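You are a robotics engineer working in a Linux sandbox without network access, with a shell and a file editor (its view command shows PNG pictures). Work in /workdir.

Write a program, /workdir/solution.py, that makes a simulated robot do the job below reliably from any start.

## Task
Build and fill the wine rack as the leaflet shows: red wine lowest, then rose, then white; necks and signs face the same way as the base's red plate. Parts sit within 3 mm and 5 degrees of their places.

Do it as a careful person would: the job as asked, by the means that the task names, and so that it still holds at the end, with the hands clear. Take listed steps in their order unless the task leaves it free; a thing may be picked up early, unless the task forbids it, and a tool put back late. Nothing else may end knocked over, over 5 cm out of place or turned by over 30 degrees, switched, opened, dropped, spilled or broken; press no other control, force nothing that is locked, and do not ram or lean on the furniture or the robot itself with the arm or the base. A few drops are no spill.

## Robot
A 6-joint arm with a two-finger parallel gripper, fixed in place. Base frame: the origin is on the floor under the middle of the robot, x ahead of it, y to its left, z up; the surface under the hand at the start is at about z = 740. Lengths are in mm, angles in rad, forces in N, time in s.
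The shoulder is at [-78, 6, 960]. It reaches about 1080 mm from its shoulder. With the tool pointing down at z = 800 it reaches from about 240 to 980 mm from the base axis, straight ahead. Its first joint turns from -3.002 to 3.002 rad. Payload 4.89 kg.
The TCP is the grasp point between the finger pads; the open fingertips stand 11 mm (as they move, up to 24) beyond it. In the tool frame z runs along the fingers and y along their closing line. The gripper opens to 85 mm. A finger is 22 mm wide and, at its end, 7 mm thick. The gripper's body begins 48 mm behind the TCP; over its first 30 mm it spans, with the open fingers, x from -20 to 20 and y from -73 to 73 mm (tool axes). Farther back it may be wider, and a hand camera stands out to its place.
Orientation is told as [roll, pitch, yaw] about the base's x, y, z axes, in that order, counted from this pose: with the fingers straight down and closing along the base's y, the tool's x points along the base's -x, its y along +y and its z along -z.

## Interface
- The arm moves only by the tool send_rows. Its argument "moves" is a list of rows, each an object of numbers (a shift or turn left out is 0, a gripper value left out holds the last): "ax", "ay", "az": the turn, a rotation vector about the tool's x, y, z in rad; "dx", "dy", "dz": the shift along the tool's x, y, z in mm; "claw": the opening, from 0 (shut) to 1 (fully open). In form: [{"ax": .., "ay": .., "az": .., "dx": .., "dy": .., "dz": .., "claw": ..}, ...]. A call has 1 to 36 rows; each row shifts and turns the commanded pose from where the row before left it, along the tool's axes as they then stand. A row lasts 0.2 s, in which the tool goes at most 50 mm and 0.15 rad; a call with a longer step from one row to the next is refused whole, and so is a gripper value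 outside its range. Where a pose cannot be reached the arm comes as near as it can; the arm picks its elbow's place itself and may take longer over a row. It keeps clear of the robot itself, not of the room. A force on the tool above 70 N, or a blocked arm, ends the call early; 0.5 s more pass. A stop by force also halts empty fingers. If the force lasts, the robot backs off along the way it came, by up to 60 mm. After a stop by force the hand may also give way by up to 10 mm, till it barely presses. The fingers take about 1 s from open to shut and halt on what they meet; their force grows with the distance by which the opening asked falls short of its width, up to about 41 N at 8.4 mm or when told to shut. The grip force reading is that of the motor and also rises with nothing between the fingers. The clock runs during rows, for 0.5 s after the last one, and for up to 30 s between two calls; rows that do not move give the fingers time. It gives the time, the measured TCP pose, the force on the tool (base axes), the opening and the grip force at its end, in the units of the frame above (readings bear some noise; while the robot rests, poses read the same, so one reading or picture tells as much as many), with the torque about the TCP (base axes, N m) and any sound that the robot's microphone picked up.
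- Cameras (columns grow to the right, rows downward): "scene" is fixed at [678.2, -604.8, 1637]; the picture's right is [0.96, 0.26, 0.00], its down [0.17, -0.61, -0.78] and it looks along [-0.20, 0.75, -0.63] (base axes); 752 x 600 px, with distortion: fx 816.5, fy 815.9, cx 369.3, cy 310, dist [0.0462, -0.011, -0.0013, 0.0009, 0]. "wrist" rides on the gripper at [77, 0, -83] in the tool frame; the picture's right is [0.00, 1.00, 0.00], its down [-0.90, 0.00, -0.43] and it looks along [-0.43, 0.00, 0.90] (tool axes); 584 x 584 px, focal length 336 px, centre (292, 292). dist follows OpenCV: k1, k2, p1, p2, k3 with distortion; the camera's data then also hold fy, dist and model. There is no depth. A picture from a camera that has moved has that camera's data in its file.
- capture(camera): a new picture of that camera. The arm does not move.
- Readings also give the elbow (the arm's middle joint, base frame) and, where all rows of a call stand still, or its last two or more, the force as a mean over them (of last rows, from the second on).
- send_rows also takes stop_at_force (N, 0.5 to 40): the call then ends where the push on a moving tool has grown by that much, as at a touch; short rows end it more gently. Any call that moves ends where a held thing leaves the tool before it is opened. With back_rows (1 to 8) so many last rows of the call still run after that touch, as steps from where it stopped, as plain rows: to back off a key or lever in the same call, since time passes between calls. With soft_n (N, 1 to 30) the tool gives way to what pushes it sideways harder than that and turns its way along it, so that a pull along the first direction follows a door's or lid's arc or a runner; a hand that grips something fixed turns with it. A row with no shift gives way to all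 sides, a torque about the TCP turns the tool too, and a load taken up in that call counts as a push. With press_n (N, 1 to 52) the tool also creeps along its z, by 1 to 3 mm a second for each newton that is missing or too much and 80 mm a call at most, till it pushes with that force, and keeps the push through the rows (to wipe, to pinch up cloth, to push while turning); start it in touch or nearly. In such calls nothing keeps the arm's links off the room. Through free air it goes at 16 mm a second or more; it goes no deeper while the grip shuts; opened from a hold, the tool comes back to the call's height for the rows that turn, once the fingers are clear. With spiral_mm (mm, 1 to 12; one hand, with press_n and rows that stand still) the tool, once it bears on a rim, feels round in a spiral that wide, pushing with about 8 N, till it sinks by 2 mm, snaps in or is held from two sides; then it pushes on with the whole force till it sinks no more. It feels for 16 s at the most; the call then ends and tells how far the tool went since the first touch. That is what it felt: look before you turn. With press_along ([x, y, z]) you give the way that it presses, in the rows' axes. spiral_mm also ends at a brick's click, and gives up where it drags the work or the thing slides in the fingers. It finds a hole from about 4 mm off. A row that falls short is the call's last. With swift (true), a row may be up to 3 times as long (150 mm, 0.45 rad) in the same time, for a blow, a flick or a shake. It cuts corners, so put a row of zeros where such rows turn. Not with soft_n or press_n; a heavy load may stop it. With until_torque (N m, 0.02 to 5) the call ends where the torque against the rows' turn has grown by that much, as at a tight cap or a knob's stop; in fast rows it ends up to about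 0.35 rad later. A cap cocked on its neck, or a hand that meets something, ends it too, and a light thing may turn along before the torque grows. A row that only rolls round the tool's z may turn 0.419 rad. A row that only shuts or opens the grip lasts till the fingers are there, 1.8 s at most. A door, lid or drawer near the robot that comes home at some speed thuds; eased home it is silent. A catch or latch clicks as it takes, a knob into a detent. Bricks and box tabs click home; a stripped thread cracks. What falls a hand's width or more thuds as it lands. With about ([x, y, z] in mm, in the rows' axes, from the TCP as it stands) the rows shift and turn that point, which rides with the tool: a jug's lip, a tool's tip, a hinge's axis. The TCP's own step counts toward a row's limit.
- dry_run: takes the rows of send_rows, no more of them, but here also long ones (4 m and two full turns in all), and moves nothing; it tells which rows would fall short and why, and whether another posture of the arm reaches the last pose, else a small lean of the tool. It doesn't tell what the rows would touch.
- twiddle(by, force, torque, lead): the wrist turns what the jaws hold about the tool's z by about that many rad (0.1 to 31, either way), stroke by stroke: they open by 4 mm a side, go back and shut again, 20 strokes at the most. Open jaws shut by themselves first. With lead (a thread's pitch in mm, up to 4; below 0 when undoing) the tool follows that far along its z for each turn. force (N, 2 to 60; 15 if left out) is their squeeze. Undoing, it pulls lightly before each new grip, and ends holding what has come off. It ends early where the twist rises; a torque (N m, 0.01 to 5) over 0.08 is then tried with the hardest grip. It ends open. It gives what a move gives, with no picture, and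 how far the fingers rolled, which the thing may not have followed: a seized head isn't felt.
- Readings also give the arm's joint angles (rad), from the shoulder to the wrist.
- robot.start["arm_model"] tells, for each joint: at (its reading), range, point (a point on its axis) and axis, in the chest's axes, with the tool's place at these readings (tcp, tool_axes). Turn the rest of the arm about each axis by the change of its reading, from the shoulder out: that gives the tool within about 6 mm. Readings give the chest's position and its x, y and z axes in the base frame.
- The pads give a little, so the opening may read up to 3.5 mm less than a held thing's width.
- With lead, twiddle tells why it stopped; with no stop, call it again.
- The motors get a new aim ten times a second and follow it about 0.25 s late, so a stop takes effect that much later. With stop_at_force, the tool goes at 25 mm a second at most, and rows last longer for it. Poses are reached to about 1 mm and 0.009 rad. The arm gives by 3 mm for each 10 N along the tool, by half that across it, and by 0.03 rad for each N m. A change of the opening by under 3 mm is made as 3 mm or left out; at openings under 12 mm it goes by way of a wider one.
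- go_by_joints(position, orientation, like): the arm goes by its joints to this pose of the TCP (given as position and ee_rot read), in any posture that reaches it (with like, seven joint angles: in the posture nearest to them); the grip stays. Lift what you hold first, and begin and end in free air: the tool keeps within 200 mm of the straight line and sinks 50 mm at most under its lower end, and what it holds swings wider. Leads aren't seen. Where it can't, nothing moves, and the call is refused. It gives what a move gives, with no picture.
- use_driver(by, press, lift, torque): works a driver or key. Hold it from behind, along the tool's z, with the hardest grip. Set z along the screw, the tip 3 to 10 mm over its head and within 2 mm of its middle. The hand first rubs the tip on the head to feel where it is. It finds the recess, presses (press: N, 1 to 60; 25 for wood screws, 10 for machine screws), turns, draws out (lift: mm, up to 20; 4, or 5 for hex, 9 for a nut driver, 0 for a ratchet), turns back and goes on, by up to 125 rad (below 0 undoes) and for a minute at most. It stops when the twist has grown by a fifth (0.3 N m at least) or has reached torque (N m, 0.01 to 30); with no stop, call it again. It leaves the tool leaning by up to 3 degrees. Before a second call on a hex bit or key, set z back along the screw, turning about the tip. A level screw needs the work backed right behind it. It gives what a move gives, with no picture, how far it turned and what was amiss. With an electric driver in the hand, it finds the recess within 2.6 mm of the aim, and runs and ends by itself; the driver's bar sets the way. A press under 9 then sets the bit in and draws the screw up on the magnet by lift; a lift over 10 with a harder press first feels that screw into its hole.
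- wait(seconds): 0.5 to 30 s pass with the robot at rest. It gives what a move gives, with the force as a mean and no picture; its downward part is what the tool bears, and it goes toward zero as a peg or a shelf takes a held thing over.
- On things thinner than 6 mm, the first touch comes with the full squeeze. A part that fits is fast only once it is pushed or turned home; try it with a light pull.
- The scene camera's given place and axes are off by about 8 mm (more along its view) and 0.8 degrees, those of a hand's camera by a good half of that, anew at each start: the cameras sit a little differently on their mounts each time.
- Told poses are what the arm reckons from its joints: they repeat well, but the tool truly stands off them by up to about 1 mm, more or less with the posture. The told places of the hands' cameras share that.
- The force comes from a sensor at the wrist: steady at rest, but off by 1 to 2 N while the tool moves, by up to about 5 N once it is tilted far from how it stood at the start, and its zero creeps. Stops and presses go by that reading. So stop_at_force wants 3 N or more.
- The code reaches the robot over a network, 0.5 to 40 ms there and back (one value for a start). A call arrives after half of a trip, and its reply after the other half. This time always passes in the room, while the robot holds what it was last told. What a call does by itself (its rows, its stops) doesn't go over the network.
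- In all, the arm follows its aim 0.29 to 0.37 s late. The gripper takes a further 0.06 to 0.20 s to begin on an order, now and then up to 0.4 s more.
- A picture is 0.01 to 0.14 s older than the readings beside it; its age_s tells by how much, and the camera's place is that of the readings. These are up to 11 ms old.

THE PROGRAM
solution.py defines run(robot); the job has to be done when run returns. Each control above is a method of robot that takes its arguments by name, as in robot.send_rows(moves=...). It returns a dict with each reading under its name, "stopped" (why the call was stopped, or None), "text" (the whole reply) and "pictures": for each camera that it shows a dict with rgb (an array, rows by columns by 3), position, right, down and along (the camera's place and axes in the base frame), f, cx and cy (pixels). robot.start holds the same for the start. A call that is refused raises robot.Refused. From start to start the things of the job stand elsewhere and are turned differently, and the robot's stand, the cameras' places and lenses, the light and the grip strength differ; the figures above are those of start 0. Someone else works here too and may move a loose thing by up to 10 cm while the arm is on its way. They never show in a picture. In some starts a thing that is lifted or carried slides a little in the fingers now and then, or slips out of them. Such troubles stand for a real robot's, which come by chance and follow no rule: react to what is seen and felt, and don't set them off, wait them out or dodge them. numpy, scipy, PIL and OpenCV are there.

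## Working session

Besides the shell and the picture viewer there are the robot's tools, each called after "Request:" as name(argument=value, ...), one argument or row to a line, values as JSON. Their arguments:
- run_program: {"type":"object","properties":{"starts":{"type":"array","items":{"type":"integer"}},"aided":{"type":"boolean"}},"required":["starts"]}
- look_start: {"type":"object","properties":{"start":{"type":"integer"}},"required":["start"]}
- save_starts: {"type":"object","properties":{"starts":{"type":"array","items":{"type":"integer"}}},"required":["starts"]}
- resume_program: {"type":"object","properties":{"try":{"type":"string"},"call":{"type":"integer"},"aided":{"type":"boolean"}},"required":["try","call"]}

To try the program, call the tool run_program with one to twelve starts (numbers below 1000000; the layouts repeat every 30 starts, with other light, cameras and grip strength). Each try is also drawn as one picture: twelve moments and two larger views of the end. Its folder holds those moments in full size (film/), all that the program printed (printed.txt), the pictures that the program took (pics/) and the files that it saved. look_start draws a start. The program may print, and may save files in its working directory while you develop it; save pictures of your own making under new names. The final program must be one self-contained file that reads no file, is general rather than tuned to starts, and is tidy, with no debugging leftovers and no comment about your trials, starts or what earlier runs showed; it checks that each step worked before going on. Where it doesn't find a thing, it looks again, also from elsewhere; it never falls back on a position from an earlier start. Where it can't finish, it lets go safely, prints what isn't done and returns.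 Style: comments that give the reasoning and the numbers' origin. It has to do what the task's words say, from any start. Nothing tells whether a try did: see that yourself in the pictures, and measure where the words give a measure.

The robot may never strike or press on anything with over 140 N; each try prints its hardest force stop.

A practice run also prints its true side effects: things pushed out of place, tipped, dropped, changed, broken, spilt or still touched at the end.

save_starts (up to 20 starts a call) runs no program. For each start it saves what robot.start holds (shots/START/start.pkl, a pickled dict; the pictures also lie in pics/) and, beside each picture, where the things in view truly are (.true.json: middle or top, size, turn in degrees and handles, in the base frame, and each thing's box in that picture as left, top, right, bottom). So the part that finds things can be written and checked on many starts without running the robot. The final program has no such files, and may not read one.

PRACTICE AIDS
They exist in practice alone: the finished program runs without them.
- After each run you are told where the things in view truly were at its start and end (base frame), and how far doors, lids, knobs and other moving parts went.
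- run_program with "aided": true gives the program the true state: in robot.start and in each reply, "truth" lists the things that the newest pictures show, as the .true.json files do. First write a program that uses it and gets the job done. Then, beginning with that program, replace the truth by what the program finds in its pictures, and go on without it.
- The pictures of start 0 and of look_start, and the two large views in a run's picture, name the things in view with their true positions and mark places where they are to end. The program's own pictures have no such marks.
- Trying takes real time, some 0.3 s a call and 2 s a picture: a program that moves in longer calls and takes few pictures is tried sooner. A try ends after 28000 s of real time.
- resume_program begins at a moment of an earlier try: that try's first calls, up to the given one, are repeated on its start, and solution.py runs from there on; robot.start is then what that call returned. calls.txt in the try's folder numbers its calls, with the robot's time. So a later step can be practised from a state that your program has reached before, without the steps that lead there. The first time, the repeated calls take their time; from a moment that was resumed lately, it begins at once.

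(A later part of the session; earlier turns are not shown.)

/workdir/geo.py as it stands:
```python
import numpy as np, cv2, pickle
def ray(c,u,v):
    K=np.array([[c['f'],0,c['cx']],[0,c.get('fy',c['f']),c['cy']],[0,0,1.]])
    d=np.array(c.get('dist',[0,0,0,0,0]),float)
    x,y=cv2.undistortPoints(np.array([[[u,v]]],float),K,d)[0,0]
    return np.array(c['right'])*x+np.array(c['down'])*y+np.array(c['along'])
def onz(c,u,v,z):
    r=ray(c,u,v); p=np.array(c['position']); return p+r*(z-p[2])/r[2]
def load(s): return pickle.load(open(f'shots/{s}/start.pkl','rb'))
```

Request:
run_program(
  starts=[29],
  aided=true,
)

```text
start 29: the program ran to its end; ended at 60 s after 46 calls; force stops 0; side effects: none; picture: runs/008_start29/film.png
truly, at the start (base frame, mm): rack base middle [639.0, 668.0, 758.0], turned 48.0 degrees; dark neck rail middle [208.0, 682.0, 762.0], turned -46.0 degrees; oak bottle rail middle [85.0, 578.0, 758.0], turned -44.0 degrees; red wine quarter bottle middle [384.0, 369.0, 834.0], turned -145.0 degrees; red wine quarter bottle middle [792.0, 311.0, 834.0], turned 177.0 degrees; pale side board middle [446.0, 319.0, 773.0], turned 33.0 degrees; pale side board middle [495.0, 275.0, 773.0], turned 39.0 degrees; dark neck rail middle [220.0, 730.0, 762.0], turned -49.0 degrees; oak bottle rail middle [146.0, 604.0, 758.0], turned -48.0 degrees; rose wine quarter bottle middle [845.0, 512.0, 834.0], turned -150.0 degrees; rose wine quarter bottle middle [608.0, 408.0, 834.0], turned 90.0 degrees; pale side board middle [525.0, 230.0, 773.0], turned 45.0 degrees; pale side board middle [553.0, 198.0, 773.0], turned 53.0 degrees; dark neck rail middle [265.0, 770.0, 762.0], turned -47.0 degrees; oak bottle rail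 middle [142.0, 681.0, 758.0], turned -45.0 degrees; white wine quarter bottle middle [724.0, 415.0, 834.0], turned -123.0 degrees
truly, at the end (base frame, mm): rack base middle [580.0, 601.0, 758.0], turned 48.0 degrees; dark neck rail middle [208.0, 682.0, 762.0], turned -46.0 degrees; oak bottle rail middle [85.0, 578.0, 758.0], turned -44.0 degrees; red wine quarter bottle middle [384.0, 369.0, 834.0], turned -145.0 degrees; red wine quarter bottle middle [792.0, 311.0, 834.0], turned 177.0 degrees; pale side board middle [446.0, 319.0, 773.0], turned 33.0 degrees; pale side board middle [495.0, 275.0, 773.0], turned 39.0 degrees; dark neck rail middle [220.0, 730.0, 762.0], turned -49.0 degrees; oak bottle rail middle [146.0, 604.0, 758.0], turned -48.0 degrees; rose wine quarter bottle middle [845.0, 512.0, 834.0], turned -150.0 degrees; rose wine quarter bottle middle [608.0, 408.0, 834.0], turned 90.0 degrees; pale side board middle [525.0, 230.0, 773.0], turned 45.0 degrees; pale side board middle [553.0, 198.0, 773.0], turned 53.0 degrees; dark neck rail middle [265.0, 770.0, 762.0], turned -47.0 degrees; oak bottle rail middle [142.0, 681.0, 758.0], turned -45.0 degrees; white wine quarter bottle middle [724.0, 415.0, 834.0], turned -123.0 degrees
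move 1 [-0.1  0.2  0.2] [-0.      0.0036 -0.005 ] None [-0.1, -0.4, -0.1]
move 1 [ 0.  -0.6  0.1] [-0.0012  0.0053  0.004 ] None [0.0, -0.3, -0.3]
move 1 [-0.2  0.4 -0.1] [ 0.     -0.0036 -0.005 ] None [0.2, -0.3, 0.2]
move 1 [-0.1 -0.6  0.1] [ 0.0001 -0.0036  0.004 ] None [0.0, -0.4, 0.4]
[399.9, 399.5, 1050.1] [-0.002, -0.003, 0.604]
0.2 [ 0.4 -0.4 -0.1] [-0.002, -0.003, 0.604]
0.2 [ 0.4 -0.4 -0.1] [-0.002, -0.003, 0.604]
0.2 [ 0.4 -0.4 -0.1] [-0.002, -0.003, 0.604]
0.2 [ 1.  -0.  -0.1] [-0.002, -0.003, 0.604]
-0.2 [ 0.8 -0.2  0.1] [-0.002, -0.003, 0.604]
-0.2 [ 0.8 -0.2  0. ] [-0.002, -0.003, 0.604]
-0.2 [ 0.8 -0.2  0. ] [-0.002, -0.003, 0.604]
0 [ 0.8 -0.2  0. ] [-0.002, -0.003, 0.604]
0 [ 0.8 -0.2  0. ] [-0.002, -0.003, 0.604]
1 [ 0.8 -0.2  0. ] [-0.002, -0.003, 0.604]
-1 [ 0.8 -0.2  0. ] [-0.002, -0.003, 0.604]
3 [ 3.  -0.3  0. ] [-0.002, -0.003, 0.604]
-3 [ 0.2 -0.2  0. ] [-0.002, -0.003, 0.604]
10 [10.2 -0.2  0.3] [-0.002, -0.003, 0.604]
-10 [ 0.7 -0.3  0.9] [-0.002, -0.002, 0.604]
0.002 [ 0.7 -0.3  0.9] [-0.002, -0.003, 0.604]
0.002 [ 0.7 -0.3  0.9] [-0.002, -0.003, 0.604]
-0.002 [ 0.7 -0.3  0.9] [-0.002, -0.003, 0.604]
-0.002 [ 0.7 -0.3  0.9] [-0.002, -0.003, 0.604]
0.01 [ 0.7 -0.3  0.9] [-0.002, -0.004, 0.595]
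-0.01 [ 0.7 -0.3  0.9] [-0.002, -0.003, 0.604]
z 10 [ 0.2 -0.3 10. ] [-0.002, -0.003, 0.604]
z 10 [ 0.4 -0.3 19.9] [-0.002, -0.003, 0.604]
z 10 [ 0.3 -0.1 30.1] [-0.002, -0.003, 0.604]
z -10 [ 0.4 -0.1 20.4] [-0.002, -0.003, 0.604]
z -10 [ 0.6 -0.3 10.6] [-0.002, -0.003, 0.604]
z -10 [ 0.7 -0.1  0.1] [-0.002, -0.003, 0.604]
19.24985694885254 37.3
grip 30 30.5 0.0 45.0
move 6 [ 1.1  0.9 -0.3] [0.0042 0.0002 0.    ] None [0.5, -0.2, 0.2]
move 3 [-0.7 -0.5  0.1] [-0.0056 -0.0003  0.    ] None [0.4, -0.1, 0.2]
grip 0 16.1 30.3 50.6
move 3 [-0.9 -0.  -2. ] [-0.0028 -0.0001  0.    ] None [0.4, 0.4, -3.9]
[-0.09, 0.04, 0.17]
move 18 [0.5 0.6 1.7] [ 0.0071  0.0004 -0.001 ] None [3.3, 3.1, -0.4]
grip 30 29.5 0.0 57.6
move 5 [ 0.4 -0.8  0.3] [ 0.0027  0.003  -0.002 ] None [-0.1, -0.6, -0.5]
36.01954960823059 60.4
```

```bash
cd /workdir
python3 - <<'E'
from geo import *
ims=[]
for s in range(30):
    d=load(s); row=[]
    for cam in ('scene','wrist'):
        im=cv2.GaussianBlur(d['pictures'][cam]['rgb'].astype('f4'),(0,0),1.0)+3
        L=np.log(im); a=L[...,1]-L[...,0]; b=L[...,1]-L[...,2]
        m=(a>.1)&(b>-.05)
        med=np.median(a[m]),np.median(b[m])
        m2=np.hypot(a-med[0],(b-med[1])*.7)<.12
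        row.append((np.median(im[m],0).round(),np.round(med,2),np.round([a[m2].std(),b[m2].std()],3)))
        v=d['pictures'][cam]['rgb'][:,:,::-1].copy(); v[m2]=(255,0,255)
        if s%3==1: ims.append(cv2.resize(v,(376,300),interpolation=cv2.INTER_AREA))
    if s%2: print(s,*row[0],'|',*row[1])
cv2.imwrite('v/a.png',np.vstack([np.hstack(ims[i:i+4]) for i in range(0,20,4)]))
E
```

```text
1 [140. 161. 131.] [0.14 0.2 ] [0.024 0.017] | [ 89. 104.  87.] [0.15 0.18] [0.026 0.019]
3 [118. 151. 157.] [ 0.22 -0.03] [0.037 0.021] | [16. 18. 10.] [0.13 0.61] [0.042 0.066]
5 [ 93. 108.  89.] [0.14 0.19] [0.025 0.026] | [ 94. 107.  86.] [0.13 0.21] [0.025 0.023]
7 [ 89. 100.  83.] [0.11 0.19] [0.024 0.019] | [ 94. 104.  83.] [0.11 0.23] [0.024 0.021]
9 [ 98. 113.  92.] [0.13 0.24] [0.026 0.028] | [111. 124.  96.] [0.11 0.26] [0.028 0.016]
11 [ 90. 106.  86.] [0.12 0.23] [0.023 0.03 ] | [61. 69. 54.] [0.11 0.23] [0.022 0.021]
13 [79. 95. 87.] [0.18 0.09] [0.025 0.017] | [ 91. 105.  93.] [0.14 0.12] [0.025 0.018]
15 [80. 91. 74.] [0.12 0.2 ] [0.023 0.02 ] | [ 99. 111.  91.] [0.11 0.2 ] [0.024 0.017]
17 [ 91. 106.  86.] [0.14 0.21] [0.023 0.019] | [ 95. 111.  93.] [0.15 0.17] [0.023 0.02 ]
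19 [77. 89. 77.] [0.14 0.15] [0.026 0.021] | [72. 80. 66.] [0.11 0.18] [0.023 0.022]
21 [ 92. 108.  87.] [0.15 0.21] [0.024 0.016] | [ 88. 101.  82.] [0.13 0.2 ] [0.025 0.019]
23 [103. 115.  92.] [0.11 0.22] [0.023 0.015] | [ 99. 113.  91.] [0.12 0.21] [0.024 0.021]
25 [71. 81. 65.] [0.13 0.22] [0.024 0.022] | [75. 85. 69.] [0.13 0.22] [0.026 0.025]
27 [ 89. 101.  82.] [0.13 0.21] [0.027 0.028] | [ 90. 101.  82.] [0.12 0.21] [0.028 0.024]
29 [106. 119. 103.] [0.11 0.16] [0.023 0.024] | [38. 44. 26.] [0.12 0.43] [0.046 0.097]
```

View /workdir/v/a.png

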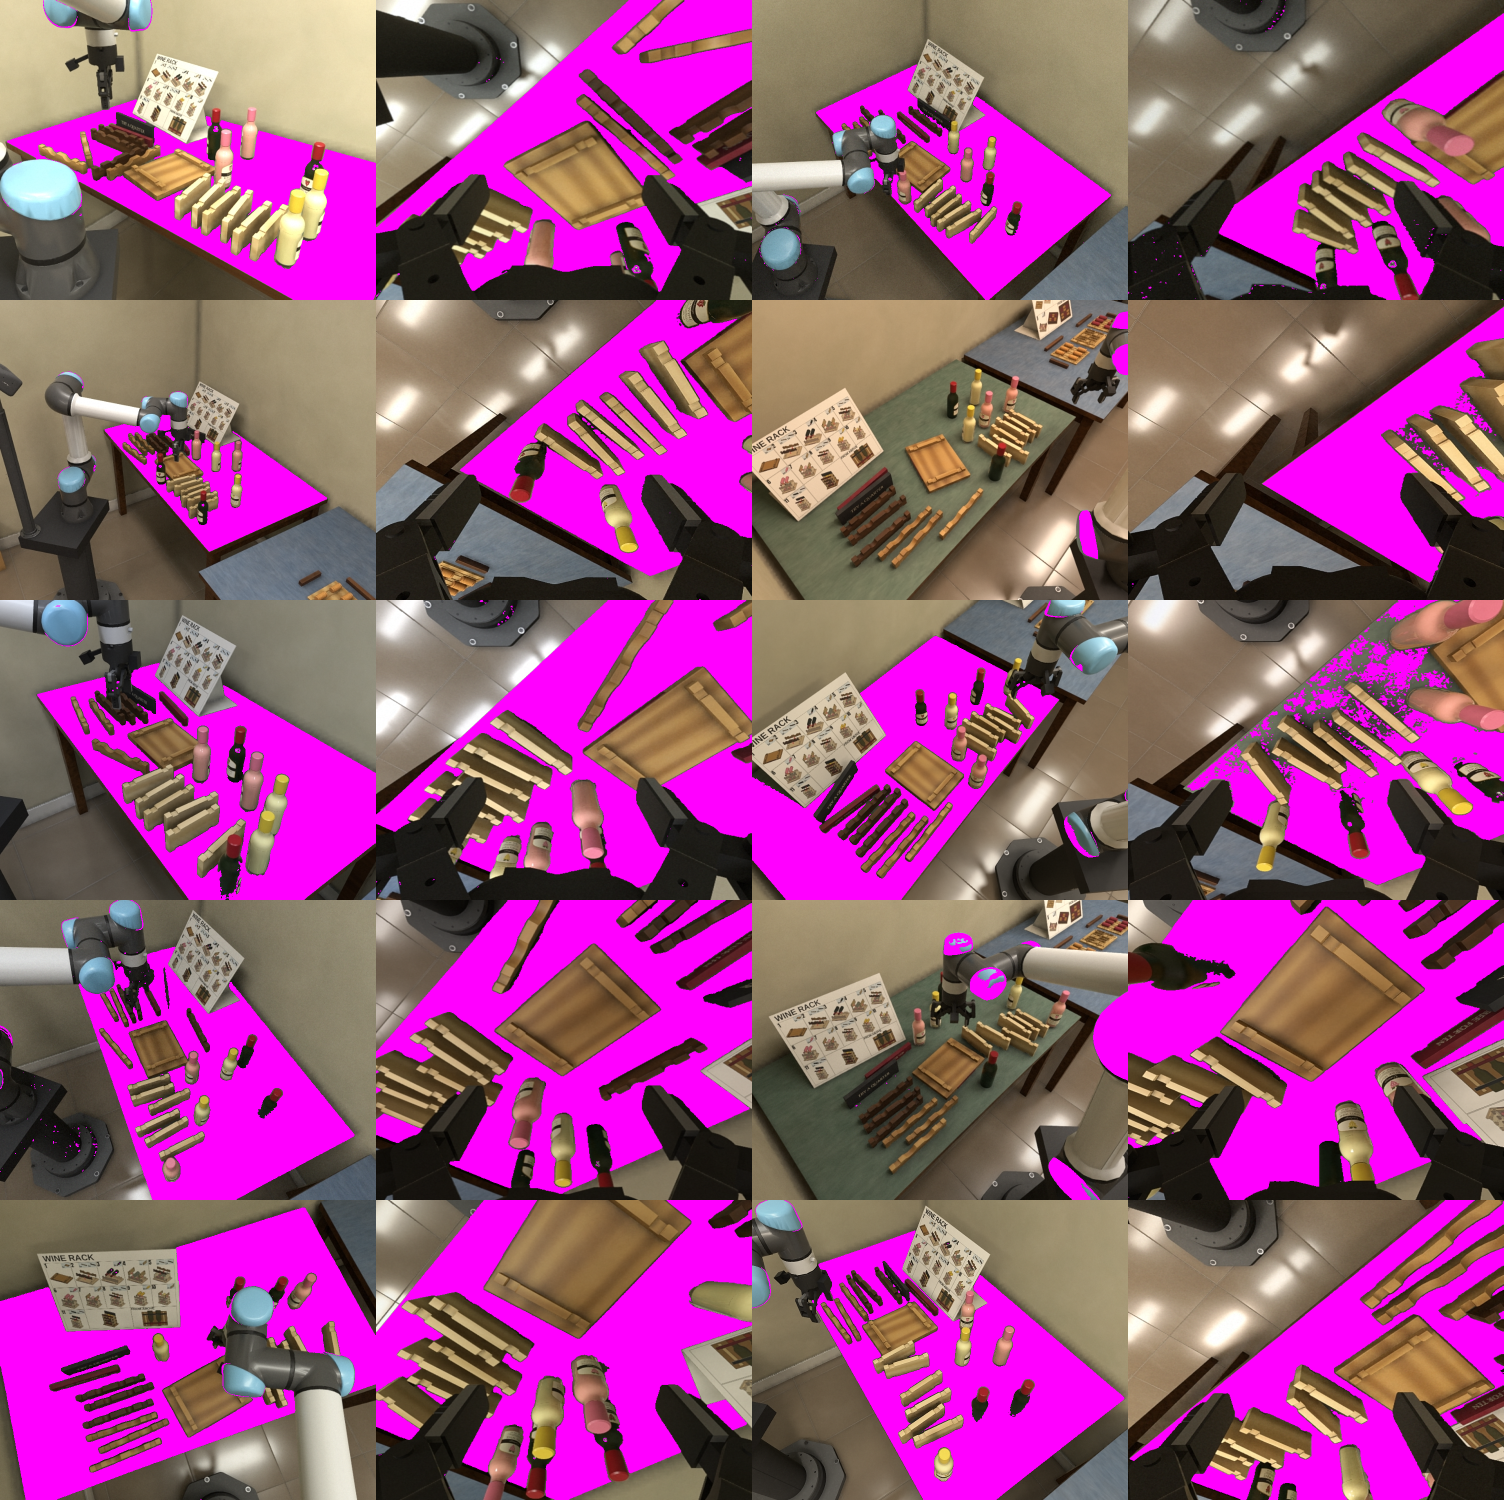

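```bash
mkdir -p /workdir/src; cd /workdir; cat > src/00_head.py <<'E'
"""Build the wine rack of the leaflet and fill it.

Each of the three levels takes an oak rail (back), a dark rail (front, over the
red plate), two bottles (necks to the front) and two side boards; the two signs
go on top. The notches leave 0.6 mm of play and have 2 mm chamfers, so every
part is measured with the hand camera by fitting its edges: on the table, in
the fingers, and once more in the rack. Lengths are in mm, angles in rad.
"""
import itertools

import cv2
import numpy as np
from scipy.optimize import least_squares
from scipy.spatial.transform import Rotation

# ---------------------------------------------------------------- geometry

EX, EY, EZ = np.eye(3)


def turn(vector):
    return Rotation.from_rotvec(vector).as_matrix()


def turn_of(matrix):
    return Rotation.from_matrix(matrix).as_rotvec()


def frame(place=(0, 0, 0), axes=np.eye(3)):
    """A pose as a 4 x 4 matrix."""
    pose = np.eye(4)
    pose[:3, :3], pose[:3, 3] = axes, place
    return pose


def level_frame(x, y, z, yaw):
    return frame((x, y, z), turn(EZ * yaw))


def inverse(pose):
    return frame(-pose[:3, :3].T @ pose[:3, 3], pose[:3, :3].T)


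def apply(pose, points):
    return np.asarray(points, float) @ pose[:3, :3].T + pose[:3, 3]


def shifted(pose, by):
    return frame(pose[:3, 3] + by, pose[:3, :3])


def blend(a, b, share):
    """The pose that lies this share of the way from a to b."""
    twist = turn_of(a[:3, :3].T @ b[:3, :3])
    return frame(a[:3, 3] + share * (b[:3, 3] - a[:3, 3]), a[:3, :3] @ turn(share * twist))


def gap(a, b):
    """Distance and angle between two poses."""
    return norm(b[:3, 3] - a[:3, 3]), norm(turn_of(a[:3, :3].T @ b[:3, :3]))


def yaw_of(pose):
    return np.arctan2(pose[1, 0], pose[0, 0])


def wrap(angle, period=2 * np.pi):
    return (angle + period / 2) % period - period / 2


def norm(v):
    return np.linalg.norm(v, axis=-1)


def unit(v):
    return v / np.maximum(norm(v), 1e-9)[..., None]


E
cat > src/10_kin.py <<'E'
# ---------------------------------------------------------------- the arm's kinematics

DOWN = np.diag([-1.0, 1.0, -1.0])  # the tool's axes at ee_rot = 0
# Link sizes as robot.start["arm_model"] gives them: the first joint's axis at
# shoulder height, upper arm, forearm, the wrist's two offsets, wrist to TCP.
HUB = np.array([60.0, 0.0, 960.0])
UPPER_ARM, FOREARM, WRIST_ASIDE, WRIST_AHEAD, HAND_LENGTH = 425.0, 392.0, 134.0, 100.0, 242.0
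# The joints' ranges, less a margin; the elbow keeps off full stretch and the
# fifth joint off zero, where the arm would swing wildly for a small step.
JOINT_LOW = np.array([-2.9, -1.6, 0.22, -1.1, 0.35, -3.02])
JOINT_HIGH = np.array([2.9, 1.9, 2.7, 4.6, 2.8, 3.02])


def arm_points(q):
    """The tool's pose, and elbow, forearm's end and both wrist centres."""
    out = np.array([np.cos(q[0]), np.sin(q[0]), 0.0])
    aside = np.array([-out[1], out[0], 0.0])
    elbow = HUB + UPPER_ARM * (np.sin(q[1]) * out + np.cos(q[1]) * EZ)
    end = elbow + FOREARM * (np.sin(q[1] + q[2]) * out + np.cos(q[1] + q[2]) * EZ)
    pitch = q[1] + q[2] - q[3]
    first = end + WRIST_ASIDE * aside
    second = first + WRIST_AHEAD * (np.cos(pitch) * out - np.sin(pitch) * EZ)
    axes = (turn(EZ * q[0]) @ turn(EY * pitch) @ turn(EX * (np.pi / 2 - q[4]))
            @ turn(-EZ * q[5]) @ DOWN)
    return frame(second + HAND_LENGTH * axes[:, 2], axes), elbow, end, first, second


def joints_for(pose):
    """The joint angles for a tool pose in the start's posture, or None."""
    axes = pose[:3, :3]
    wrist = pose[:3, 3] - HAND_LENGTH * axes[:, 2] - HUB
    radius = np.hypot(wrist[0], wrist[1])
    if radius < WRIST_ASIDE + 80:  # nearer, the hand would meet the arm's foot
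        return None
    q0 = np.arctan2(wrist[1], wrist[0]) - np.arcsin(WRIST_ASIDE / radius)
    out = np.array([np.cos(q0), np.sin(q0), 0.0])
    ahead = unit(np.cross(axes[:, 2], [-out[1], out[0], 0.0]))
    pitch = np.arctan2(-ahead[2], ahead @ out)
    end = wrist - WRIST_AHEAD * ahead
    a, b = end @ out, end[2]
    bend = (a * a + b * b - UPPER_ARM ** 2 - FOREARM ** 2) / (2 * UPPER_ARM * FOREARM)
    if abs(bend) > 1:
        return None
    q2 = np.arccos(bend)
    q1 = np.arctan2(a, b) - np.arctan2(FOREARM * np.sin(q2), UPPER_ARM + FOREARM * bend)
    q3 = wrap(q1 + q2 - pitch - 1.8) + 1.8
    rest = (turn(EZ * q0) @ turn(EY * pitch)).T @ axes @ DOWN
    q = np.array([q0, q1, q2, q3, np.pi / 2 - np.arctan2(-rest[1, 2], rest[2, 2]),
                  np.arctan2(rest[0, 1], rest[0, 0])])
    return q if np.all((q > JOINT_LOW) & (q < JOINT_HIGH)) else None


def bearing(point):
    """Direction of a point as seen from the arm's first axis."""
    return np.arctan2(point[1] - HUB[1], point[0] - HUB[0])


E
cat > e4.py <<'E'
import pickle
MOUNT=frame([77,0,-83.],Rotation.from_matrix(np.array([[0,1,0],[-0.9023,0,-0.4311],[-0.4311,0,0.9023]]).T).as_matrix())
def run(robot):
    st={'r':robot.start}
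    def tool(): r=st['r']; return frame(r['position'],Rotation.from_euler('xyz',r['ee_rot']).as_matrix()@DOWN)
    def follow(poses):
        a=tool(); rows=[]
        for b in poses:
            d,an=gap(a,b); n=int(max(1,np.ceil(d/48),np.ceil(an/.14))); a0=a
            for i in range(n):
                c=blend(a0,b,(i+1)/n); s=inverse(a)@c; a=c
                rows.append(dict(zip(('dx','dy','dz','ax','ay','az'),[*s[:3,3],*turn_of(s[:3,:3])])))
        for i in range(0,len(rows),36):
            st['r']=robot.send_rows(moves=rows[i:i+36])
            if st['r']['stopped']: print(st['r']['stopped'])
    def go(P):
        qa,qb=joints_for(tool()),joints_for(P)
        n=int(np.ceil(np.max(np.abs(qb-qa)/[.05,.06,.08,.12,.12,.12])))+1
        follow([arm_points(qa+(qb-qa)*(i+1)/n)[0] for i in range(n)])
    shots=[]; seen=[]
    def snap():
        c=robot.capture(camera='wrist')['pictures']['wrist']; shots.append((c,st['r']))
        im=cv2.GaussianBlur(c['rgb'][:330].astype('f4'),(0,0),1.5)+3
        L=np.log(im); a=L[...,1]-L[...,0]; b=L[...,1]-L[...,2]
        m=((a+b>.2)&(a>0)&(b>0)&(im[...,1]>40)).astype('u1')
        m=cv2.morphologyEx(m,cv2.MORPH_OPEN,np.ones((13,13)))
        v,u=np.nonzero(m[::6,::6]); 
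        r=np.c_[(u*6-292)/c['f'],(v*6-292)/c['f'],np.ones(len(u))]@np.array([c['right'],c['down'],c['along']])
        p=c['position']+r*((740-c['position'][2])/r[:,2])[:,None]
        seen.extend(p[:,:2])
    cand=[]
    for ring,(rad,spin,tilt) in enumerate([(420,0,.14),(620,1.3,0),(820,2.6,0)]):
        for k,az in enumerate(np.arange(-2.5,2.5,190/rad)+.05*ring):
            eye=np.array([60+rad*np.cos(az),rad*np.sin(az),1250 if ring else 1270])
            R=turn(EZ*(az-spin*(1 if ring!=1 or k%2 else -1)*(-1 if ring==2 else 1)))@turn(EY*tilt)@DOWN
            P=frame(eye-R@MOUNT[:3,3],R)
            if joints_for(P) is not None: cand.append((eye,P,130 if ring==0 else 30 if ring==1 else -20))
    P=tool(); follow([shifted(P,[0,0,1150-P[2,3]])])
    e=min(cand,key=lambda c:norm(c[0][:2]-P[:2,3]))
    while True:
        cand=[c for c in cand if c is not e]
        go(e[1]); snap()
        hull=cv2.convexHull(np.array(seen,'f4'))
        ok=[c for c in cand if cv2.pointPolygonTest(hull,tuple(c[0][:2]),True)>-c[2]]
        if not ok: break
        q=joints_for(tool())
        e=min(ok,key=lambda c:norm((joints_for(c[1])-q)*[3,2,2,1,1,.5]))
    print(len(shots))
    pickle.dump(shots,open('shots.pkl','wb'))
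E
cat src/00_head.py src/10_kin.py e4.py > solution.py; python3 - <<'E'
exec(open('/workdir/solution.py').read())
for rad,spin,tilt,z in [(420,0,.14,1270),(620,1.3,0,1250),(620,-1.3,0,1250),(820,-2.6,0,1250),(820,2.6,0,1250)]:
    R=turn(EZ*(-spin))@turn(EY*tilt)@DOWN; P=frame(np.array([60+rad,0,z])-R@MOUNT[:3,3],R); q=joints_for(P); print(rad,spin,q, None if q is None else gap(arm_points(q)[0],P))
E
```

```text
420 0 [-0.26143878  0.02909888  1.42570191  1.31949927  1.60687196 -0.25899424] (np.float64(6.311307912843392e-15), np.float64(3.536508726244842e-16))
620 1.3 [-0.32462205  0.34016371  1.10696952  1.44713323  1.57079633  0.97537795] (np.float64(2.842170943040401e-14), np.float64(2.3644103192297755e-16))
620 -1.3 [-0.09400959  0.34016371  1.10696952  1.44713323  1.57079633 -1.39400959] (np.float64(1.1368683772161603e-13), np.float64(2.3262216221214872e-16))
820 -2.6 [-0.12581938  0.68901519  0.56810593  1.25712112  1.57079633 -2.72581938] (np.float64(2.2914314707516465e-13), np.float64(4.1239639611851135e-16))
820 2.6 [-0.23100763  0.68901519  0.56810593  1.25712112  1.57079633  2.36899237] (np.float64(2.5776155819154743e-13), np.float64(1.8720525825024545e-16))
```

Request:
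run_program(
  starts=[30,31,34,40,42,43,46,49,54,59],
)

```text
start 30: the program ran to its end; ended at 68 s after 43 calls; force stops 0; side effects: none; picture: runs/009_start30/film.png
truly, at the start (base frame, mm): rack base middle [352.0, 521.0, 758.0], turned -131.0 degrees; dark neck rail middle [119.0, 625.0, 762.0], turned -42.0 degrees; oak bottle rail middle [44.0, 493.0, 758.0], turned -53.0 degrees; red wine quarter bottle middle [205.0, 374.0, 834.0], turned -144.0 degrees; red wine quarter bottle middle [497.0, 431.0, 834.0], turned -12.0 degrees; pale side board middle [432.0, 268.0, 773.0], turned 41.0 degrees; pale side board middle [432.0, 211.0, 773.0], turned 45.0 degrees; dark neck rail middle [136.0, 665.0, 762.0], turned -43.0 degrees; oak bottle rail middle [45.0, 561.0, 758.0], turned -45.0 degrees; rose wine quarter bottle middle [416.0, 357.0, 834.0], turned 137.0 degrees; rose wine quarter bottle middle [540.0, 347.0, 834.0], turned 150.0 degrees; pale side board middle [486.0, 208.0, 773.0], turned 42.0 degrees; pale side board middle [518.0, 180.0, 773.0], turned 40.0 degrees; dark neck rail middle [161.0, 712.0, 762.0], turned -46.0 degrees; oak bottle rail middle [27.0, 654.0, 758.0], turned 137.0 degrees; white wine quarter bottle middle [735.0, 211.0, 834.0], turned 29.0 degrees
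truly, at the end (base frame, mm): dark neck rail middle [119.0, 625.0, 762.0], turned -42.0 degrees; oak bottle rail middle [44.0, 493.0, 758.0], turned -53.0 degrees; red wine quarter bottle middle [205.0, 374.0, 834.0], turned -144.0 degrees; pale side board middle [432.0, 268.0, 773.0], turned 41.0 degrees; pale side board middle [432.0, 211.0, 773.0], turned 45.0 degrees; dark neck rail middle [136.0, 665.0, 762.0], turned -43.0 degrees; oak bottle rail middle [45.0, 561.0, 758.0], turned -45.0 degrees; rose wine quarter bottle middle [416.0, 357.0, 834.0], turned 137.0 degrees; pale side board middle [486.0, 208.0, 773.0], turned 42.0 degrees; pale side board middle [518.0, 180.0, 773.0], turned 40.0 degrees; dark neck rail middle [161.0, 712.0, 762.0], turned -46.0 degrees; oak bottle rail middle [27.0, 654.0, 758.0], turned 137.0 degrees; white wine quarter bottle middle [735.0, 211.0, 834.0], turned 29.0 degrees; pale side board middle [530.0, 117.0, 773.0], turned 46.0 degrees; pale side board middle [579.0, 50.0, 773.0], turned 57.0 degrees; price sign middle [207.0, 723.0, 757.0], turned -45.0 degrees
21

start 31: the program ran to its end; ended at 66 s after 40 calls; force stops 0; side effects: none; picture: runs/009_start31/film.png
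truly, at the start (base frame, mm): rack base middle [312.0, 459.0, 758.0], turned -146.0 degrees; dark neck rail middle [151.0, 532.0, 762.0], turned 44.0 degrees; oak bottle rail middle [-56.0, 577.0, 758.0], turned -42.0 degrees; red wine quarter bottle middle [476.0, 566.0, 834.0], turned -130.0 degrees; red wine quarter bottle middle [699.0, 273.0, 834.0], turned -53.0 degrees; pale side board middle [363.0, 287.0, 773.0], turned 50.0 degrees; pale side board middle [401.0, 249.0, 773.0], turned 52.0 degrees; dark neck rail middle [107.0, 694.0, 762.0], turned -45.0 degrees; oak bottle rail middle [15.0, 649.0, 758.0], turned -76.0 degrees; rose wine quarter bottle middle [600.0, 564.0, 834.0], turned -145.0 degrees; rose wine quarter bottle middle [467.0, 379.0, 834.0], turned 40.0 degrees; pale side board middle [429.0, 214.0, 773.0], turned 45.0 degrees; pale side board middle [465.0, 188.0, 773.0], turned 52.0 degrees; dark neck rail middle [135.0, 738.0, 762.0], turned -43.0 degrees; oak bottle rail middle [195.0, 532.0, 758.0], turned 45.0 degrees; white wine quarter bottle middle [544.0, 50.0, 834.0], turned 79.0 degrees
truly, at the end (base frame, mm): rack base middle [312.0, 459.0, 758.0], turned -146.0 degrees; dark neck rail middle [151.0, 532.0, 762.0], turned 44.0 degrees; oak bottle rail middle [-56.0, 577.0, 758.0], turned -42.0 degrees; red wine quarter bottle middle [476.0, 566.0, 834.0], turned -130.0 degrees; red wine quarter bottle middle [699.0, 273.0, 834.0], turned -53.0 degrees; pale side board middle [363.0, 287.0, 773.0], turned 50.0 degrees; pale side board middle [401.0, 249.0, 773.0], turned 52.0 degrees; dark neck rail middle [107.0, 694.0, 762.0], turned -45.0 degrees; oak bottle rail middle [15.0, 649.0, 758.0], turned -76.0 degrees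; rose wine quarter bottle middle [600.0, 564.0, 834.0], turned -145.0 degrees; rose wine quarter bottle middle [467.0, 379.0, 834.0], turned 40.0 degrees; pale side board middle [429.0, 214.0, 773.0], turned 45.0 degrees; pale side board middle [465.0, 188.0, 773.0], turned 52.0 degrees; dark neck rail middle [135.0, 738.0, 762.0], turned -43.0 degrees; oak bottle rail middle [195.0, 532.0, 758.0], turned 45.0 degrees; white wine quarter bottle middle [544.0, 50.0, 834.0], turned 79.0 degrees
19

start 34: the program ran to its end; ended at 47 s after 29 calls; force stops 0; side effects: none; picture: runs/009_start34/film.png
truly, at the start (base frame, mm): rack base middle [415.0, 598.0, 758.0], turned -37.0 degrees; dark neck rail middle [159.0, 859.0, 762.0], turned -46.0 degrees; oak bottle rail middle [100.0, 728.0, 758.0], turned -44.0 degrees; red wine quarter bottle middle [739.0, 434.0, 834.0], turned -69.0 degrees; red wine quarter bottle middle [842.0, 301.0, 834.0], turned -61.0 degrees; pale side board middle [490.0, 421.0, 773.0], turned 55.0 degrees; pale side board middle [544.0, 394.0, 773.0], turned 50.0 degrees; dark neck rail middle [255.0, 834.0, 762.0], turned -49.0 degrees; oak bottle rail middle [145.0, 740.0, 758.0], turned -49.0 degrees; rose wine quarter bottle middle [388.0, 414.0, 834.0], turned -46.0 degrees; rose wine quarter bottle middle [644.0, 558.0, 834.0], turned -169.0 degrees; pale side board middle [572.0, 354.0, 773.0], turned 50.0 degrees; pale side board middle [605.0, 327.0, 773.0], turned 42.0 degrees; dark neck rail middle [416.0, 890.0, 762.0], turned -41.0 degrees; oak bottle rail middle [176.0, 785.0, 758.0], turned -44.0 degrees; white wine quarter bottle middle [743.0, 635.0, 834.0], turned 119.0 degrees
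truly, at the end (base frame, mm): rack base middle [415.0, 598.0, 758.0], turned -37.0 degrees; dark neck rail middle [159.0, 859.0, 762.0], turned -46.0 degrees; oak bottle rail middle [100.0, 728.0, 758.0], turned -44.0 degrees; red wine quarter bottle middle [739.0, 434.0, 834.0], turned -69.0 degrees; red wine quarter bottle middle [842.0, 301.0, 834.0], turned -61.0 degrees; pale side board middle [490.0, 421.0, 773.0], turned 55.0 degrees; pale side board middle [544.0, 394.0, 773.0], turned 50.0 degrees; dark neck rail middle [255.0, 834.0, 762.0], turned -49.0 degrees; oak bottle rail middle [145.0, 740.0, 758.0], turned -49.0 degrees; rose wine quarter bottle middle [388.0, 414.0, 834.0], turned -46.0 degrees; rose wine quarter bottle middle [644.0, 558.0, 834.0], turned -169.0 degrees; pale side board middle [572.0, 354.0, 773.0], turned 50.0 degrees; pale side board middle [605.0, 327.0, 773.0], turned 42.0 degrees; dark neck rail middle [416.0, 890.0, 762.0], turned -41.0 degrees; oak bottle rail middle [176.0, 785.0, 758.0], turned -44.0 degrees; white wine quarter bottle middle [743.0, 635.0, 834.0], turned 119.0 degrees
14

start 40: the program ran to its end; ended at 47 s after 33 calls; force stops 0; side effects: none; picture: runs/009_start40/film.png
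truly, at the start (base frame, mm): rack base middle [527.0, 564.0, 758.0], turned -156.0 degrees; dark neck rail middle [199.0, 752.0, 762.0], turned 134.0 degrees; oak bottle rail middle [283.0, 479.0, 758.0], turned 138.0 degrees; red wine quarter bottle middle [450.0, 333.0, 834.0], turned 116.0 degrees; red wine quarter bottle middle [819.0, 480.0, 834.0], turned -14.0 degrees; pale side board middle [561.0, 324.0, 773.0], turned 40.0 degrees; pale side board middle [565.0, 259.0, 773.0], turned 48.0 degrees; dark neck rail middle [266.0, 772.0, 762.0], turned -47.0 degrees; oak bottle rail middle [195.0, 632.0, 758.0], turned -41.0 degrees; rose wine quarter bottle middle [745.0, 336.0, 834.0], turned -128.0 degrees; rose wine quarter bottle middle [844.0, 206.0, 834.0], turned -68.0 degrees; pale side board middle [622.0, 261.0, 773.0], turned 43.0 degrees; pale side board middle [668.0, 231.0, 773.0], turned 45.0 degrees; dark neck rail middle [303.0, 809.0, 762.0], turned 137.0 degrees; oak bottle rail middle [216.0, 674.0, 758.0], turned -44.0 degrees; white wine quarter bottle middle [907.0, 361.0, 834.0], turned 116.0 degrees
truly, at the end (base frame, mm): rack base middle [527.0, 564.0, 758.0], turned -156.0 degrees; dark neck rail middle [199.0, 752.0, 762.0], turned 134.0 degrees; oak bottle rail middle [283.0, 479.0, 758.0], turned 138.0 degrees; red wine quarter bottle middle [450.0, 333.0, 834.0], turned 116.0 degrees; red wine quarter bottle middle [819.0, 480.0, 834.0], turned -14.0 degrees; pale side board middle [561.0, 324.0, 773.0], turned 40.0 degrees; pale side board middle [565.0, 259.0, 773.0], turned 48.0 degrees; dark neck rail middle [266.0, 772.0, 762.0], turned -47.0 degrees; oak bottle rail middle [195.0, 632.0, 758.0], turned -41.0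 degrees; rose wine quarter bottle middle [745.0, 336.0, 834.0], turned -128.0 degrees; rose wine quarter bottle middle [844.0, 206.0, 834.0], turned -68.0 degrees; pale side board middle [622.0, 261.0, 773.0], turned 43.0 degrees; pale side board middle [668.0, 231.0, 773.0], turned 45.0 degrees; dark neck rail middle [303.0, 809.0, 762.0], turned 137.0 degrees; oak bottle rail middle [216.0, 674.0, 758.0], turned -44.0 degrees; white wine quarter bottle middle [907.0, 361.0, 834.0], turned 116.0 degrees
16

start 42: the program ran to its end; ended at 48 s after 29 calls; force stops 0; side effects: none; picture: runs/009_start42/film.png
truly, at the start (base frame, mm): rack base middle [538.0, 545.0, 758.0], turned -51.0 degrees; dark neck rail middle [304.0, 730.0, 762.0], turned -47.0 degrees; oak bottle rail middle [193.0, 647.0, 758.0], turned -45.0 degrees; red wine quarter bottle middle [889.0, 351.0, 834.0], turned 177.0 degrees; red wine quarter bottle middle [790.0, 336.0, 834.0], turned 134.0 degrees; pale side board middle [579.0, 342.0, 773.0], turned 50.0 degrees; pale side board middle [605.0, 307.0, 773.0], turned 46.0 degrees; dark neck rail middle [231.0, 541.0, 762.0], turned -46.0 degrees; oak bottle rail middle [221.0, 667.0, 758.0], turned -45.0 degrees; rose wine quarter bottle middle [754.0, 428.0, 834.0], turned -78.0 degrees; rose wine quarter bottle middle [689.0, 677.0, 834.0], turned -17.0 degrees; pale side board middle [639.0, 287.0, 773.0], turned 40.0 degrees; pale side board middle [673.0, 266.0, 773.0], turned 45.0 degrees; dark neck rail middle [379.0, 827.0, 762.0], turned -28.0 degrees; oak bottle rail middle [269.0, 686.0, 758.0], turned 127.0 degrees; white wine quarter bottle middle [862.0, 111.0, 834.0], turned -31.0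 degrees
truly, at the end (base frame, mm): rack base middle [538.0, 545.0, 758.0], turned -51.0 degrees; dark neck rail middle [304.0, 730.0, 762.0], turned -47.0 degrees; oak bottle rail middle [193.0, 647.0, 758.0], turned -45.0 degrees; red wine quarter bottle middle [889.0, 351.0, 834.0], turned 177.0 degrees; red wine quarter bottle middle [790.0, 336.0, 834.0], turned 134.0 degrees; pale side board middle [579.0, 342.0, 773.0], turned 50.0 degrees; pale side board middle [605.0, 307.0, 773.0], turned 46.0 degrees; dark neck rail middle [231.0, 541.0, 762.0], turned -46.0 degrees; oak bottle rail middle [221.0, 667.0, 758.0], turned -45.0 degrees; rose wine quarter bottle middle [754.0, 428.0, 834.0], turned -78.0 degrees; rose wine quarter bottle middle [689.0, 677.0, 834.0], turned -17.0 degrees; pale side board middle [639.0, 287.0, 773.0], turned 40.0 degrees; pale side board middle [673.0, 266.0, 773.0], turned 45.0 degrees; dark neck rail middle [379.0, 827.0, 762.0], turned -28.0 degrees; oak bottle rail middle [269.0, 686.0, 758.0], turned 127.0 degrees; white wine quarter bottle middle [862.0, 111.0, 834.0], turned -31.0 degrees
14

start 43: the program ran to its end; ended at 60 s after 39 calls; force stops 0; side effects: none; picture: runs/009_start43/film.png
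truly, at the start (base frame, mm): rack base middle [477.0, 514.0, 758.0], turned -44.0 degrees; dark neck rail middle [197.0, 699.0, 762.0], turned -44.0 degrees; oak bottle rail middle [100.0, 629.0, 758.0], turned -55.0 degrees; red wine quarter bottle middle [729.0, -5.0, 834.0], turned 114.0 degrees; red wine quarter bottle middle [722.0, 388.0, 834.0], turned -66.0 degrees; pale side board middle [473.0, 279.0, 773.0], turned 45.0 degrees; pale side board middle [519.0, 234.0, 773.0], turned 52.0 degrees; dark neck rail middle [236.0, 709.0, 762.0], turned -46.0 degrees; oak bottle rail middle [337.0, 407.0, 758.0], turned -24.0 degrees; rose wine quarter bottle middle [770.0, 274.0, 834.0], turned -126.0 degrees; rose wine quarter bottle middle [616.0, 369.0, 834.0], turned 125.0 degrees; pale side board middle [553.0, 197.0, 773.0], turned 51.0 degrees; pale side board middle [616.0, 188.0, 773.0], turned 42.0 degrees; dark neck rail middle [281.0, 726.0, 762.0], turned -45.0 degrees; oak bottle rail middle [184.0, 635.0, 758.0], turned -50.0 degrees; white wine quarter bottle middle [829.0, 197.0, 834.0], turned -102.0 degrees
truly, at the end (base frame, mm): rack base middle [477.0, 514.0, 758.0], turned -44.0 degrees; dark neck rail middle [197.0, 699.0, 762.0], turned -44.0 degrees; oak bottle rail middle [100.0, 629.0, 758.0], turned -55.0 degrees; red wine quarter bottle middle [729.0, -5.0, 834.0], turned 114.0 degrees; red wine quarter bottle middle [722.0, 388.0, 834.0], turned -66.0 degrees; pale side board middle [473.0, 279.0, 773.0], turned 45.0 degrees; pale side board middle [519.0, 234.0, 773.0], turned 52.0 degrees; dark neck rail middle [236.0, 709.0, 762.0], turned -46.0 degrees; oak bottle rail middle [337.0, 407.0, 758.0], turned -24.0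 degrees; rose wine quarter bottle middle [770.0, 274.0, 834.0], turned -126.0 degrees; rose wine quarter bottle middle [616.0, 369.0, 834.0], turned 125.0 degrees; pale side board middle [553.0, 197.0, 773.0], turned 51.0 degrees; pale side board middle [616.0, 188.0, 773.0], turned 42.0 degrees; dark neck rail middle [281.0, 726.0, 762.0], turned -45.0 degrees; oak bottle rail middle [184.0, 635.0, 758.0], turned -50.0 degrees; white wine quarter bottle middle [829.0, 197.0, 834.0], turned -102.0 degrees
19

start 46: the program ran to its end; ended at 51 s after 35 calls; force stops 0; side effects: none; picture: runs/009_start46/film.png
truly, at the start (base frame, mm): rack base middle [345.0, 586.0, 758.0], turned -135.0 degrees; dark neck rail middle [145.0, 743.0, 762.0], turned -44.0 degrees; oak bottle rail middle [116.0, 584.0, 758.0], turned -43.0 degrees; red wine quarter bottle middle [607.0, 578.0, 834.0], turned -78.0 degrees; red wine quarter bottle middle [703.0, 320.0, 834.0], turned 179.0 degrees; pale side board middle [442.0, 363.0, 773.0], turned 47.0 degrees; pale side board middle [502.0, 342.0, 773.0], turned 48.0 degrees; dark neck rail middle [189.0, 767.0, 762.0], turned -43.0 degrees; oak bottle rail middle [76.0, 675.0, 758.0], turned -44.0 degrees; rose wine quarter bottle middle [417.0, 442.0, 834.0], turned -150.0 degrees; rose wine quarter bottle middle [293.0, 390.0, 834.0], turned -128.0 degrees; pale side board middle [531.0, 304.0, 773.0], turned 44.0 degrees; pale side board middle [519.0, 242.0, 773.0], turned 44.0 degrees; dark neck rail middle [209.0, 805.0, 762.0], turned -44.0 degrees; oak bottle rail middle [96.0, 722.0, 758.0], turned -45.0 degrees; white wine quarter bottle middle [748.0, 155.0, 834.0], turned -170.0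 degrees
truly, at the end (base frame, mm): rack base middle [345.0, 586.0, 758.0], turned -135.0 degrees; dark neck rail middle [145.0, 743.0, 762.0], turned -44.0 degrees; oak bottle rail middle [116.0, 584.0, 758.0], turned -43.0 degrees; red wine quarter bottle middle [607.0, 578.0, 834.0], turned -78.0 degrees; red wine quarter bottle middle [703.0, 320.0, 834.0], turned 179.0 degrees; pale side board middle [442.0, 363.0, 773.0], turned 47.0 degrees; pale side board middle [502.0, 342.0, 773.0], turned 48.0 degrees; dark neck rail middle [189.0, 767.0, 762.0], turned -43.0 degrees; oak bottle rail middle [76.0, 675.0, 758.0], turned -44.0 degrees; rose wine quarter bottle middle [417.0, 442.0, 834.0], turned -150.0 degrees; rose wine quarter bottle middle [293.0, 390.0, 834.0], turned -128.0 degrees; pale side board middle [531.0, 304.0, 773.0], turned 44.0 degrees; pale side board middle [519.0, 242.0, 773.0], turned 44.0 degrees; dark neck rail middle [209.0, 805.0, 762.0], turned -44.0 degrees; oak bottle rail middle [96.0, 722.0, 758.0], turned -45.0 degrees; white wine quarter bottle middle [748.0, 155.0, 834.0], turned -170.0 degrees
17

start 49: the program ran to its end; ended at 62 s after 41 calls; force stops 0; side effects: none; picture: runs/009_start49/film.png
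truly, at the start (base frame, mm): rack base middle [417.0, 445.0, 758.0], turned -45.0 degrees; dark neck rail middle [171.0, 625.0, 762.0], turned -45.0 degrees; oak bottle rail middle [250.0, 373.0, 758.0], turned 150.0 degrees; red wine quarter bottle middle [789.0, 505.0, 834.0], turned 174.0 degrees; red wine quarter bottle middle [913.0, 316.0, 834.0], turned -160.0 degrees; pale side board middle [467.0, 256.0, 773.0], turned 40.0 degrees; pale side board middle [498.0, 223.0, 773.0], turned 41.0 degrees; dark neck rail middle [206.0, 664.0, 762.0], turned -54.0 degrees; oak bottle rail middle [82.0, 597.0, 758.0], turned 140.0 degrees; rose wine quarter bottle middle [668.0, -7.0, 834.0], turned 74.0 degrees; rose wine quarter bottle middle [609.0, 355.0, 834.0], turned -38.0 degrees; pale side board middle [568.0, 217.0, 773.0], turned 47.0 degrees; pale side board middle [560.0, 127.0, 773.0], turned 47.0 degrees; dark neck rail middle [551.0, 598.0, 762.0], turned 131.0 degrees; oak bottle rail middle [148.0, 593.0, 758.0], turned -45.0 degrees; white wine quarter bottle middle [698.0, 205.0, 834.0], turned 77.0 degrees
truly, at the end (base frame, mm): rack base middle [417.0, 445.0, 758.0], turned -45.0 degrees; dark neck rail middle [171.0, 625.0, 762.0], turned -45.0 degrees; oak bottle rail middle [250.0, 373.0, 758.0], turned 150.0 degrees; red wine quarter bottle middle [789.0, 505.0, 834.0], turned 174.0 degrees; red wine quarter bottle middle [913.0, 316.0, 834.0], turned -160.0 degrees; pale side board middle [467.0, 256.0, 773.0], turned 40.0 degrees; pale side board middle [498.0, 223.0, 773.0], turned 41.0 degrees; dark neck rail middle [206.0, 664.0, 762.0], turned -54.0 degrees; oak bottle rail middle [82.0, 597.0, 758.0], turned 140.0 degrees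; rose wine quarter bottle middle [668.0, -7.0, 834.0], turned 74.0 degrees; rose wine quarter bottle middle [609.0, 355.0, 834.0], turned -38.0 degrees; pale side board middle [568.0, 217.0, 773.0], turned 47.0 degrees; pale side board middle [560.0, 127.0, 773.0], turned 47.0 degrees; dark neck rail middle [551.0, 598.0, 762.0], turned 131.0 degrees; oak bottle rail middle [148.0, 593.0, 758.0], turned -45.0 degrees; white wine quarter bottle middle [698.0, 205.0, 834.0], turned 77.0 degrees
20

start 54: the program ran to its end; ended at 45 s after 31 calls; force stops 0; side effects: none; picture: runs/009_start54/film.png
truly, at the start (base frame, mm): rack base middle [622.0, 546.0, 758.0], turned 48.0 degrees; dark neck rail middle [306.0, 642.0, 762.0], turned -65.0 degrees; oak bottle rail middle [254.0, 576.0, 758.0], turned -45.0 degrees; red wine quarter bottle middle [997.0, 196.0, 834.0], turned 170.0 degrees; red wine quarter bottle middle [910.0, 82.0, 834.0], turned -54.0 degrees; pale side board middle [635.0, 254.0, 773.0], turned 44.0 degrees; pale side board middle [670.0, 222.0, 773.0], turned 46.0 degrees; dark neck rail middle [365.0, 729.0, 762.0], turned -43.0 degrees; oak bottle rail middle [494.0, 371.0, 758.0], turned -71.0 degrees; rose wine quarter bottle middle [840.0, 402.0, 834.0], turned -1.0 degrees; rose wine quarter bottle middle [784.0, 472.0, 834.0], turned 101.0 degrees; pale side board middle [716.0, 211.0, 773.0], turned 49.0 degrees; pale side board middle [740.0, 165.0, 773.0], turned 40.0 degrees; dark neck rail middle [455.0, 556.0, 762.0], turned -137.0 degrees; oak bottle rail middle [160.0, 605.0, 758.0], turned 136.0 degrees; white wine quarter bottle middle [1028.0, 376.0, 834.0], turned 166.0 degrees
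truly, at the end (base frame, mm): rack base middle [622.0, 546.0, 758.0], turned 48.0 degrees; dark neck rail middle [306.0, 642.0, 762.0], turned -65.0 degrees; oak bottle rail middle [254.0, 576.0, 758.0], turned -45.0 degrees; red wine quarter bottle middle [997.0, 196.0, 834.0], turned 170.0 degrees; red wine quarter bottle middle [910.0, 82.0, 834.0], turned -54.0 degrees; pale side board middle [635.0, 254.0, 773.0], turned 44.0 degrees; pale side board middle [670.0, 222.0, 773.0], turned 46.0 degrees; dark neck rail middle [365.0, 729.0, 762.0], turned -43.0 degrees; oak bottle rail middle [494.0, 371.0, 758.0], turned -71.0 degrees; rose wine quarter bottle middle [840.0, 402.0, 834.0], turned -1.0 degrees; rose wine quarter bottle middle [784.0, 472.0, 834.0], turned 101.0 degrees; pale side board middle [716.0, 211.0, 773.0], turned 49.0 degrees; pale side board middle [740.0, 165.0, 773.0], turned 40.0 degrees; dark neck rail middle [455.0, 556.0, 762.0], turned -137.0 degrees; oak bottle rail middle [160.0, 605.0, 758.0], turned 136.0 degrees; white wine quarter bottle middle [1028.0, 376.0, 834.0], turned 166.0 degrees
15

start 59: the program ran to its end; ended at 56 s after 37 calls; force stops 0; side effects: none; picture: runs/009_start59/film.png
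truly, at the start (base frame, mm): rack base middle [639.0, 668.0, 758.0], turned 48.0 degrees; dark neck rail middle [208.0, 682.0, 762.0], turned -46.0 degrees; oak bottle rail middle [85.0, 578.0, 758.0], turned -44.0 degrees; red wine quarter bottle middle [384.0, 369.0, 834.0], turned -145.0 degrees; red wine quarter bottle middle [792.0, 311.0, 834.0], turned 177.0 degrees; pale side board middle [446.0, 319.0, 773.0], turned 33.0 degrees; pale side board middle [495.0, 275.0, 773.0], turned 39.0 degrees; dark neck rail middle [220.0, 730.0, 762.0], turned -49.0 degrees; oak bottle rail middle [146.0, 604.0, 758.0], turned -48.0 degrees; rose wine quarter bottle middle [845.0, 512.0, 834.0], turned -150.0 degrees; rose wine quarter bottle middle [608.0, 408.0, 834.0], turned 90.0 degrees; pale side board middle [525.0, 230.0, 773.0], turned 45.0 degrees; pale side board middle [553.0, 198.0, 773.0], turned 53.0 degrees; dark neck rail middle [265.0, 770.0, 762.0], turned -47.0 degrees; oak bottle rail middle [142.0, 681.0, 758.0], turned -45.0 degrees; white wine quarter bottle middle [724.0, 415.0, 834.0], turned -123.0 degrees
truly, at the end (base frame, mm): rack base middle [639.0, 668.0, 758.0], turned 48.0 degrees; dark neck rail middle [208.0, 682.0, 762.0], turned -46.0 degrees; oak bottle rail middle [85.0, 578.0, 758.0], turned -44.0 degrees; red wine quarter bottle middle [384.0, 369.0, 834.0], turned -145.0 degrees; red wine quarter bottle middle [792.0, 311.0, 834.0], turned 177.0 degrees; pale side board middle [446.0, 319.0, 773.0], turned 33.0 degrees; pale side board middle [495.0, 275.0, 773.0], turned 39.0 degrees; dark neck rail middle [220.0, 730.0, 762.0], turned -49.0 degrees; oak bottle rail middle [146.0, 604.0, 758.0], turned -48.0 degrees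; rose wine quarter bottle middle [845.0, 512.0, 834.0], turned -150.0 degrees; rose wine quarter bottle middle [608.0, 408.0, 834.0], turned 90.0 degrees; pale side board middle [525.0, 230.0, 773.0], turned 45.0 degrees; pale side board middle [553.0, 198.0, 773.0], turned 53.0 degrees; dark neck rail middle [265.0, 770.0, 762.0], turned -47.0 degrees; oak bottle rail middle [142.0, 681.0, 758.0], turned -45.0 degrees; white wine quarter bottle middle [724.0, 415.0, 834.0], turned -123.0 degrees
18
```

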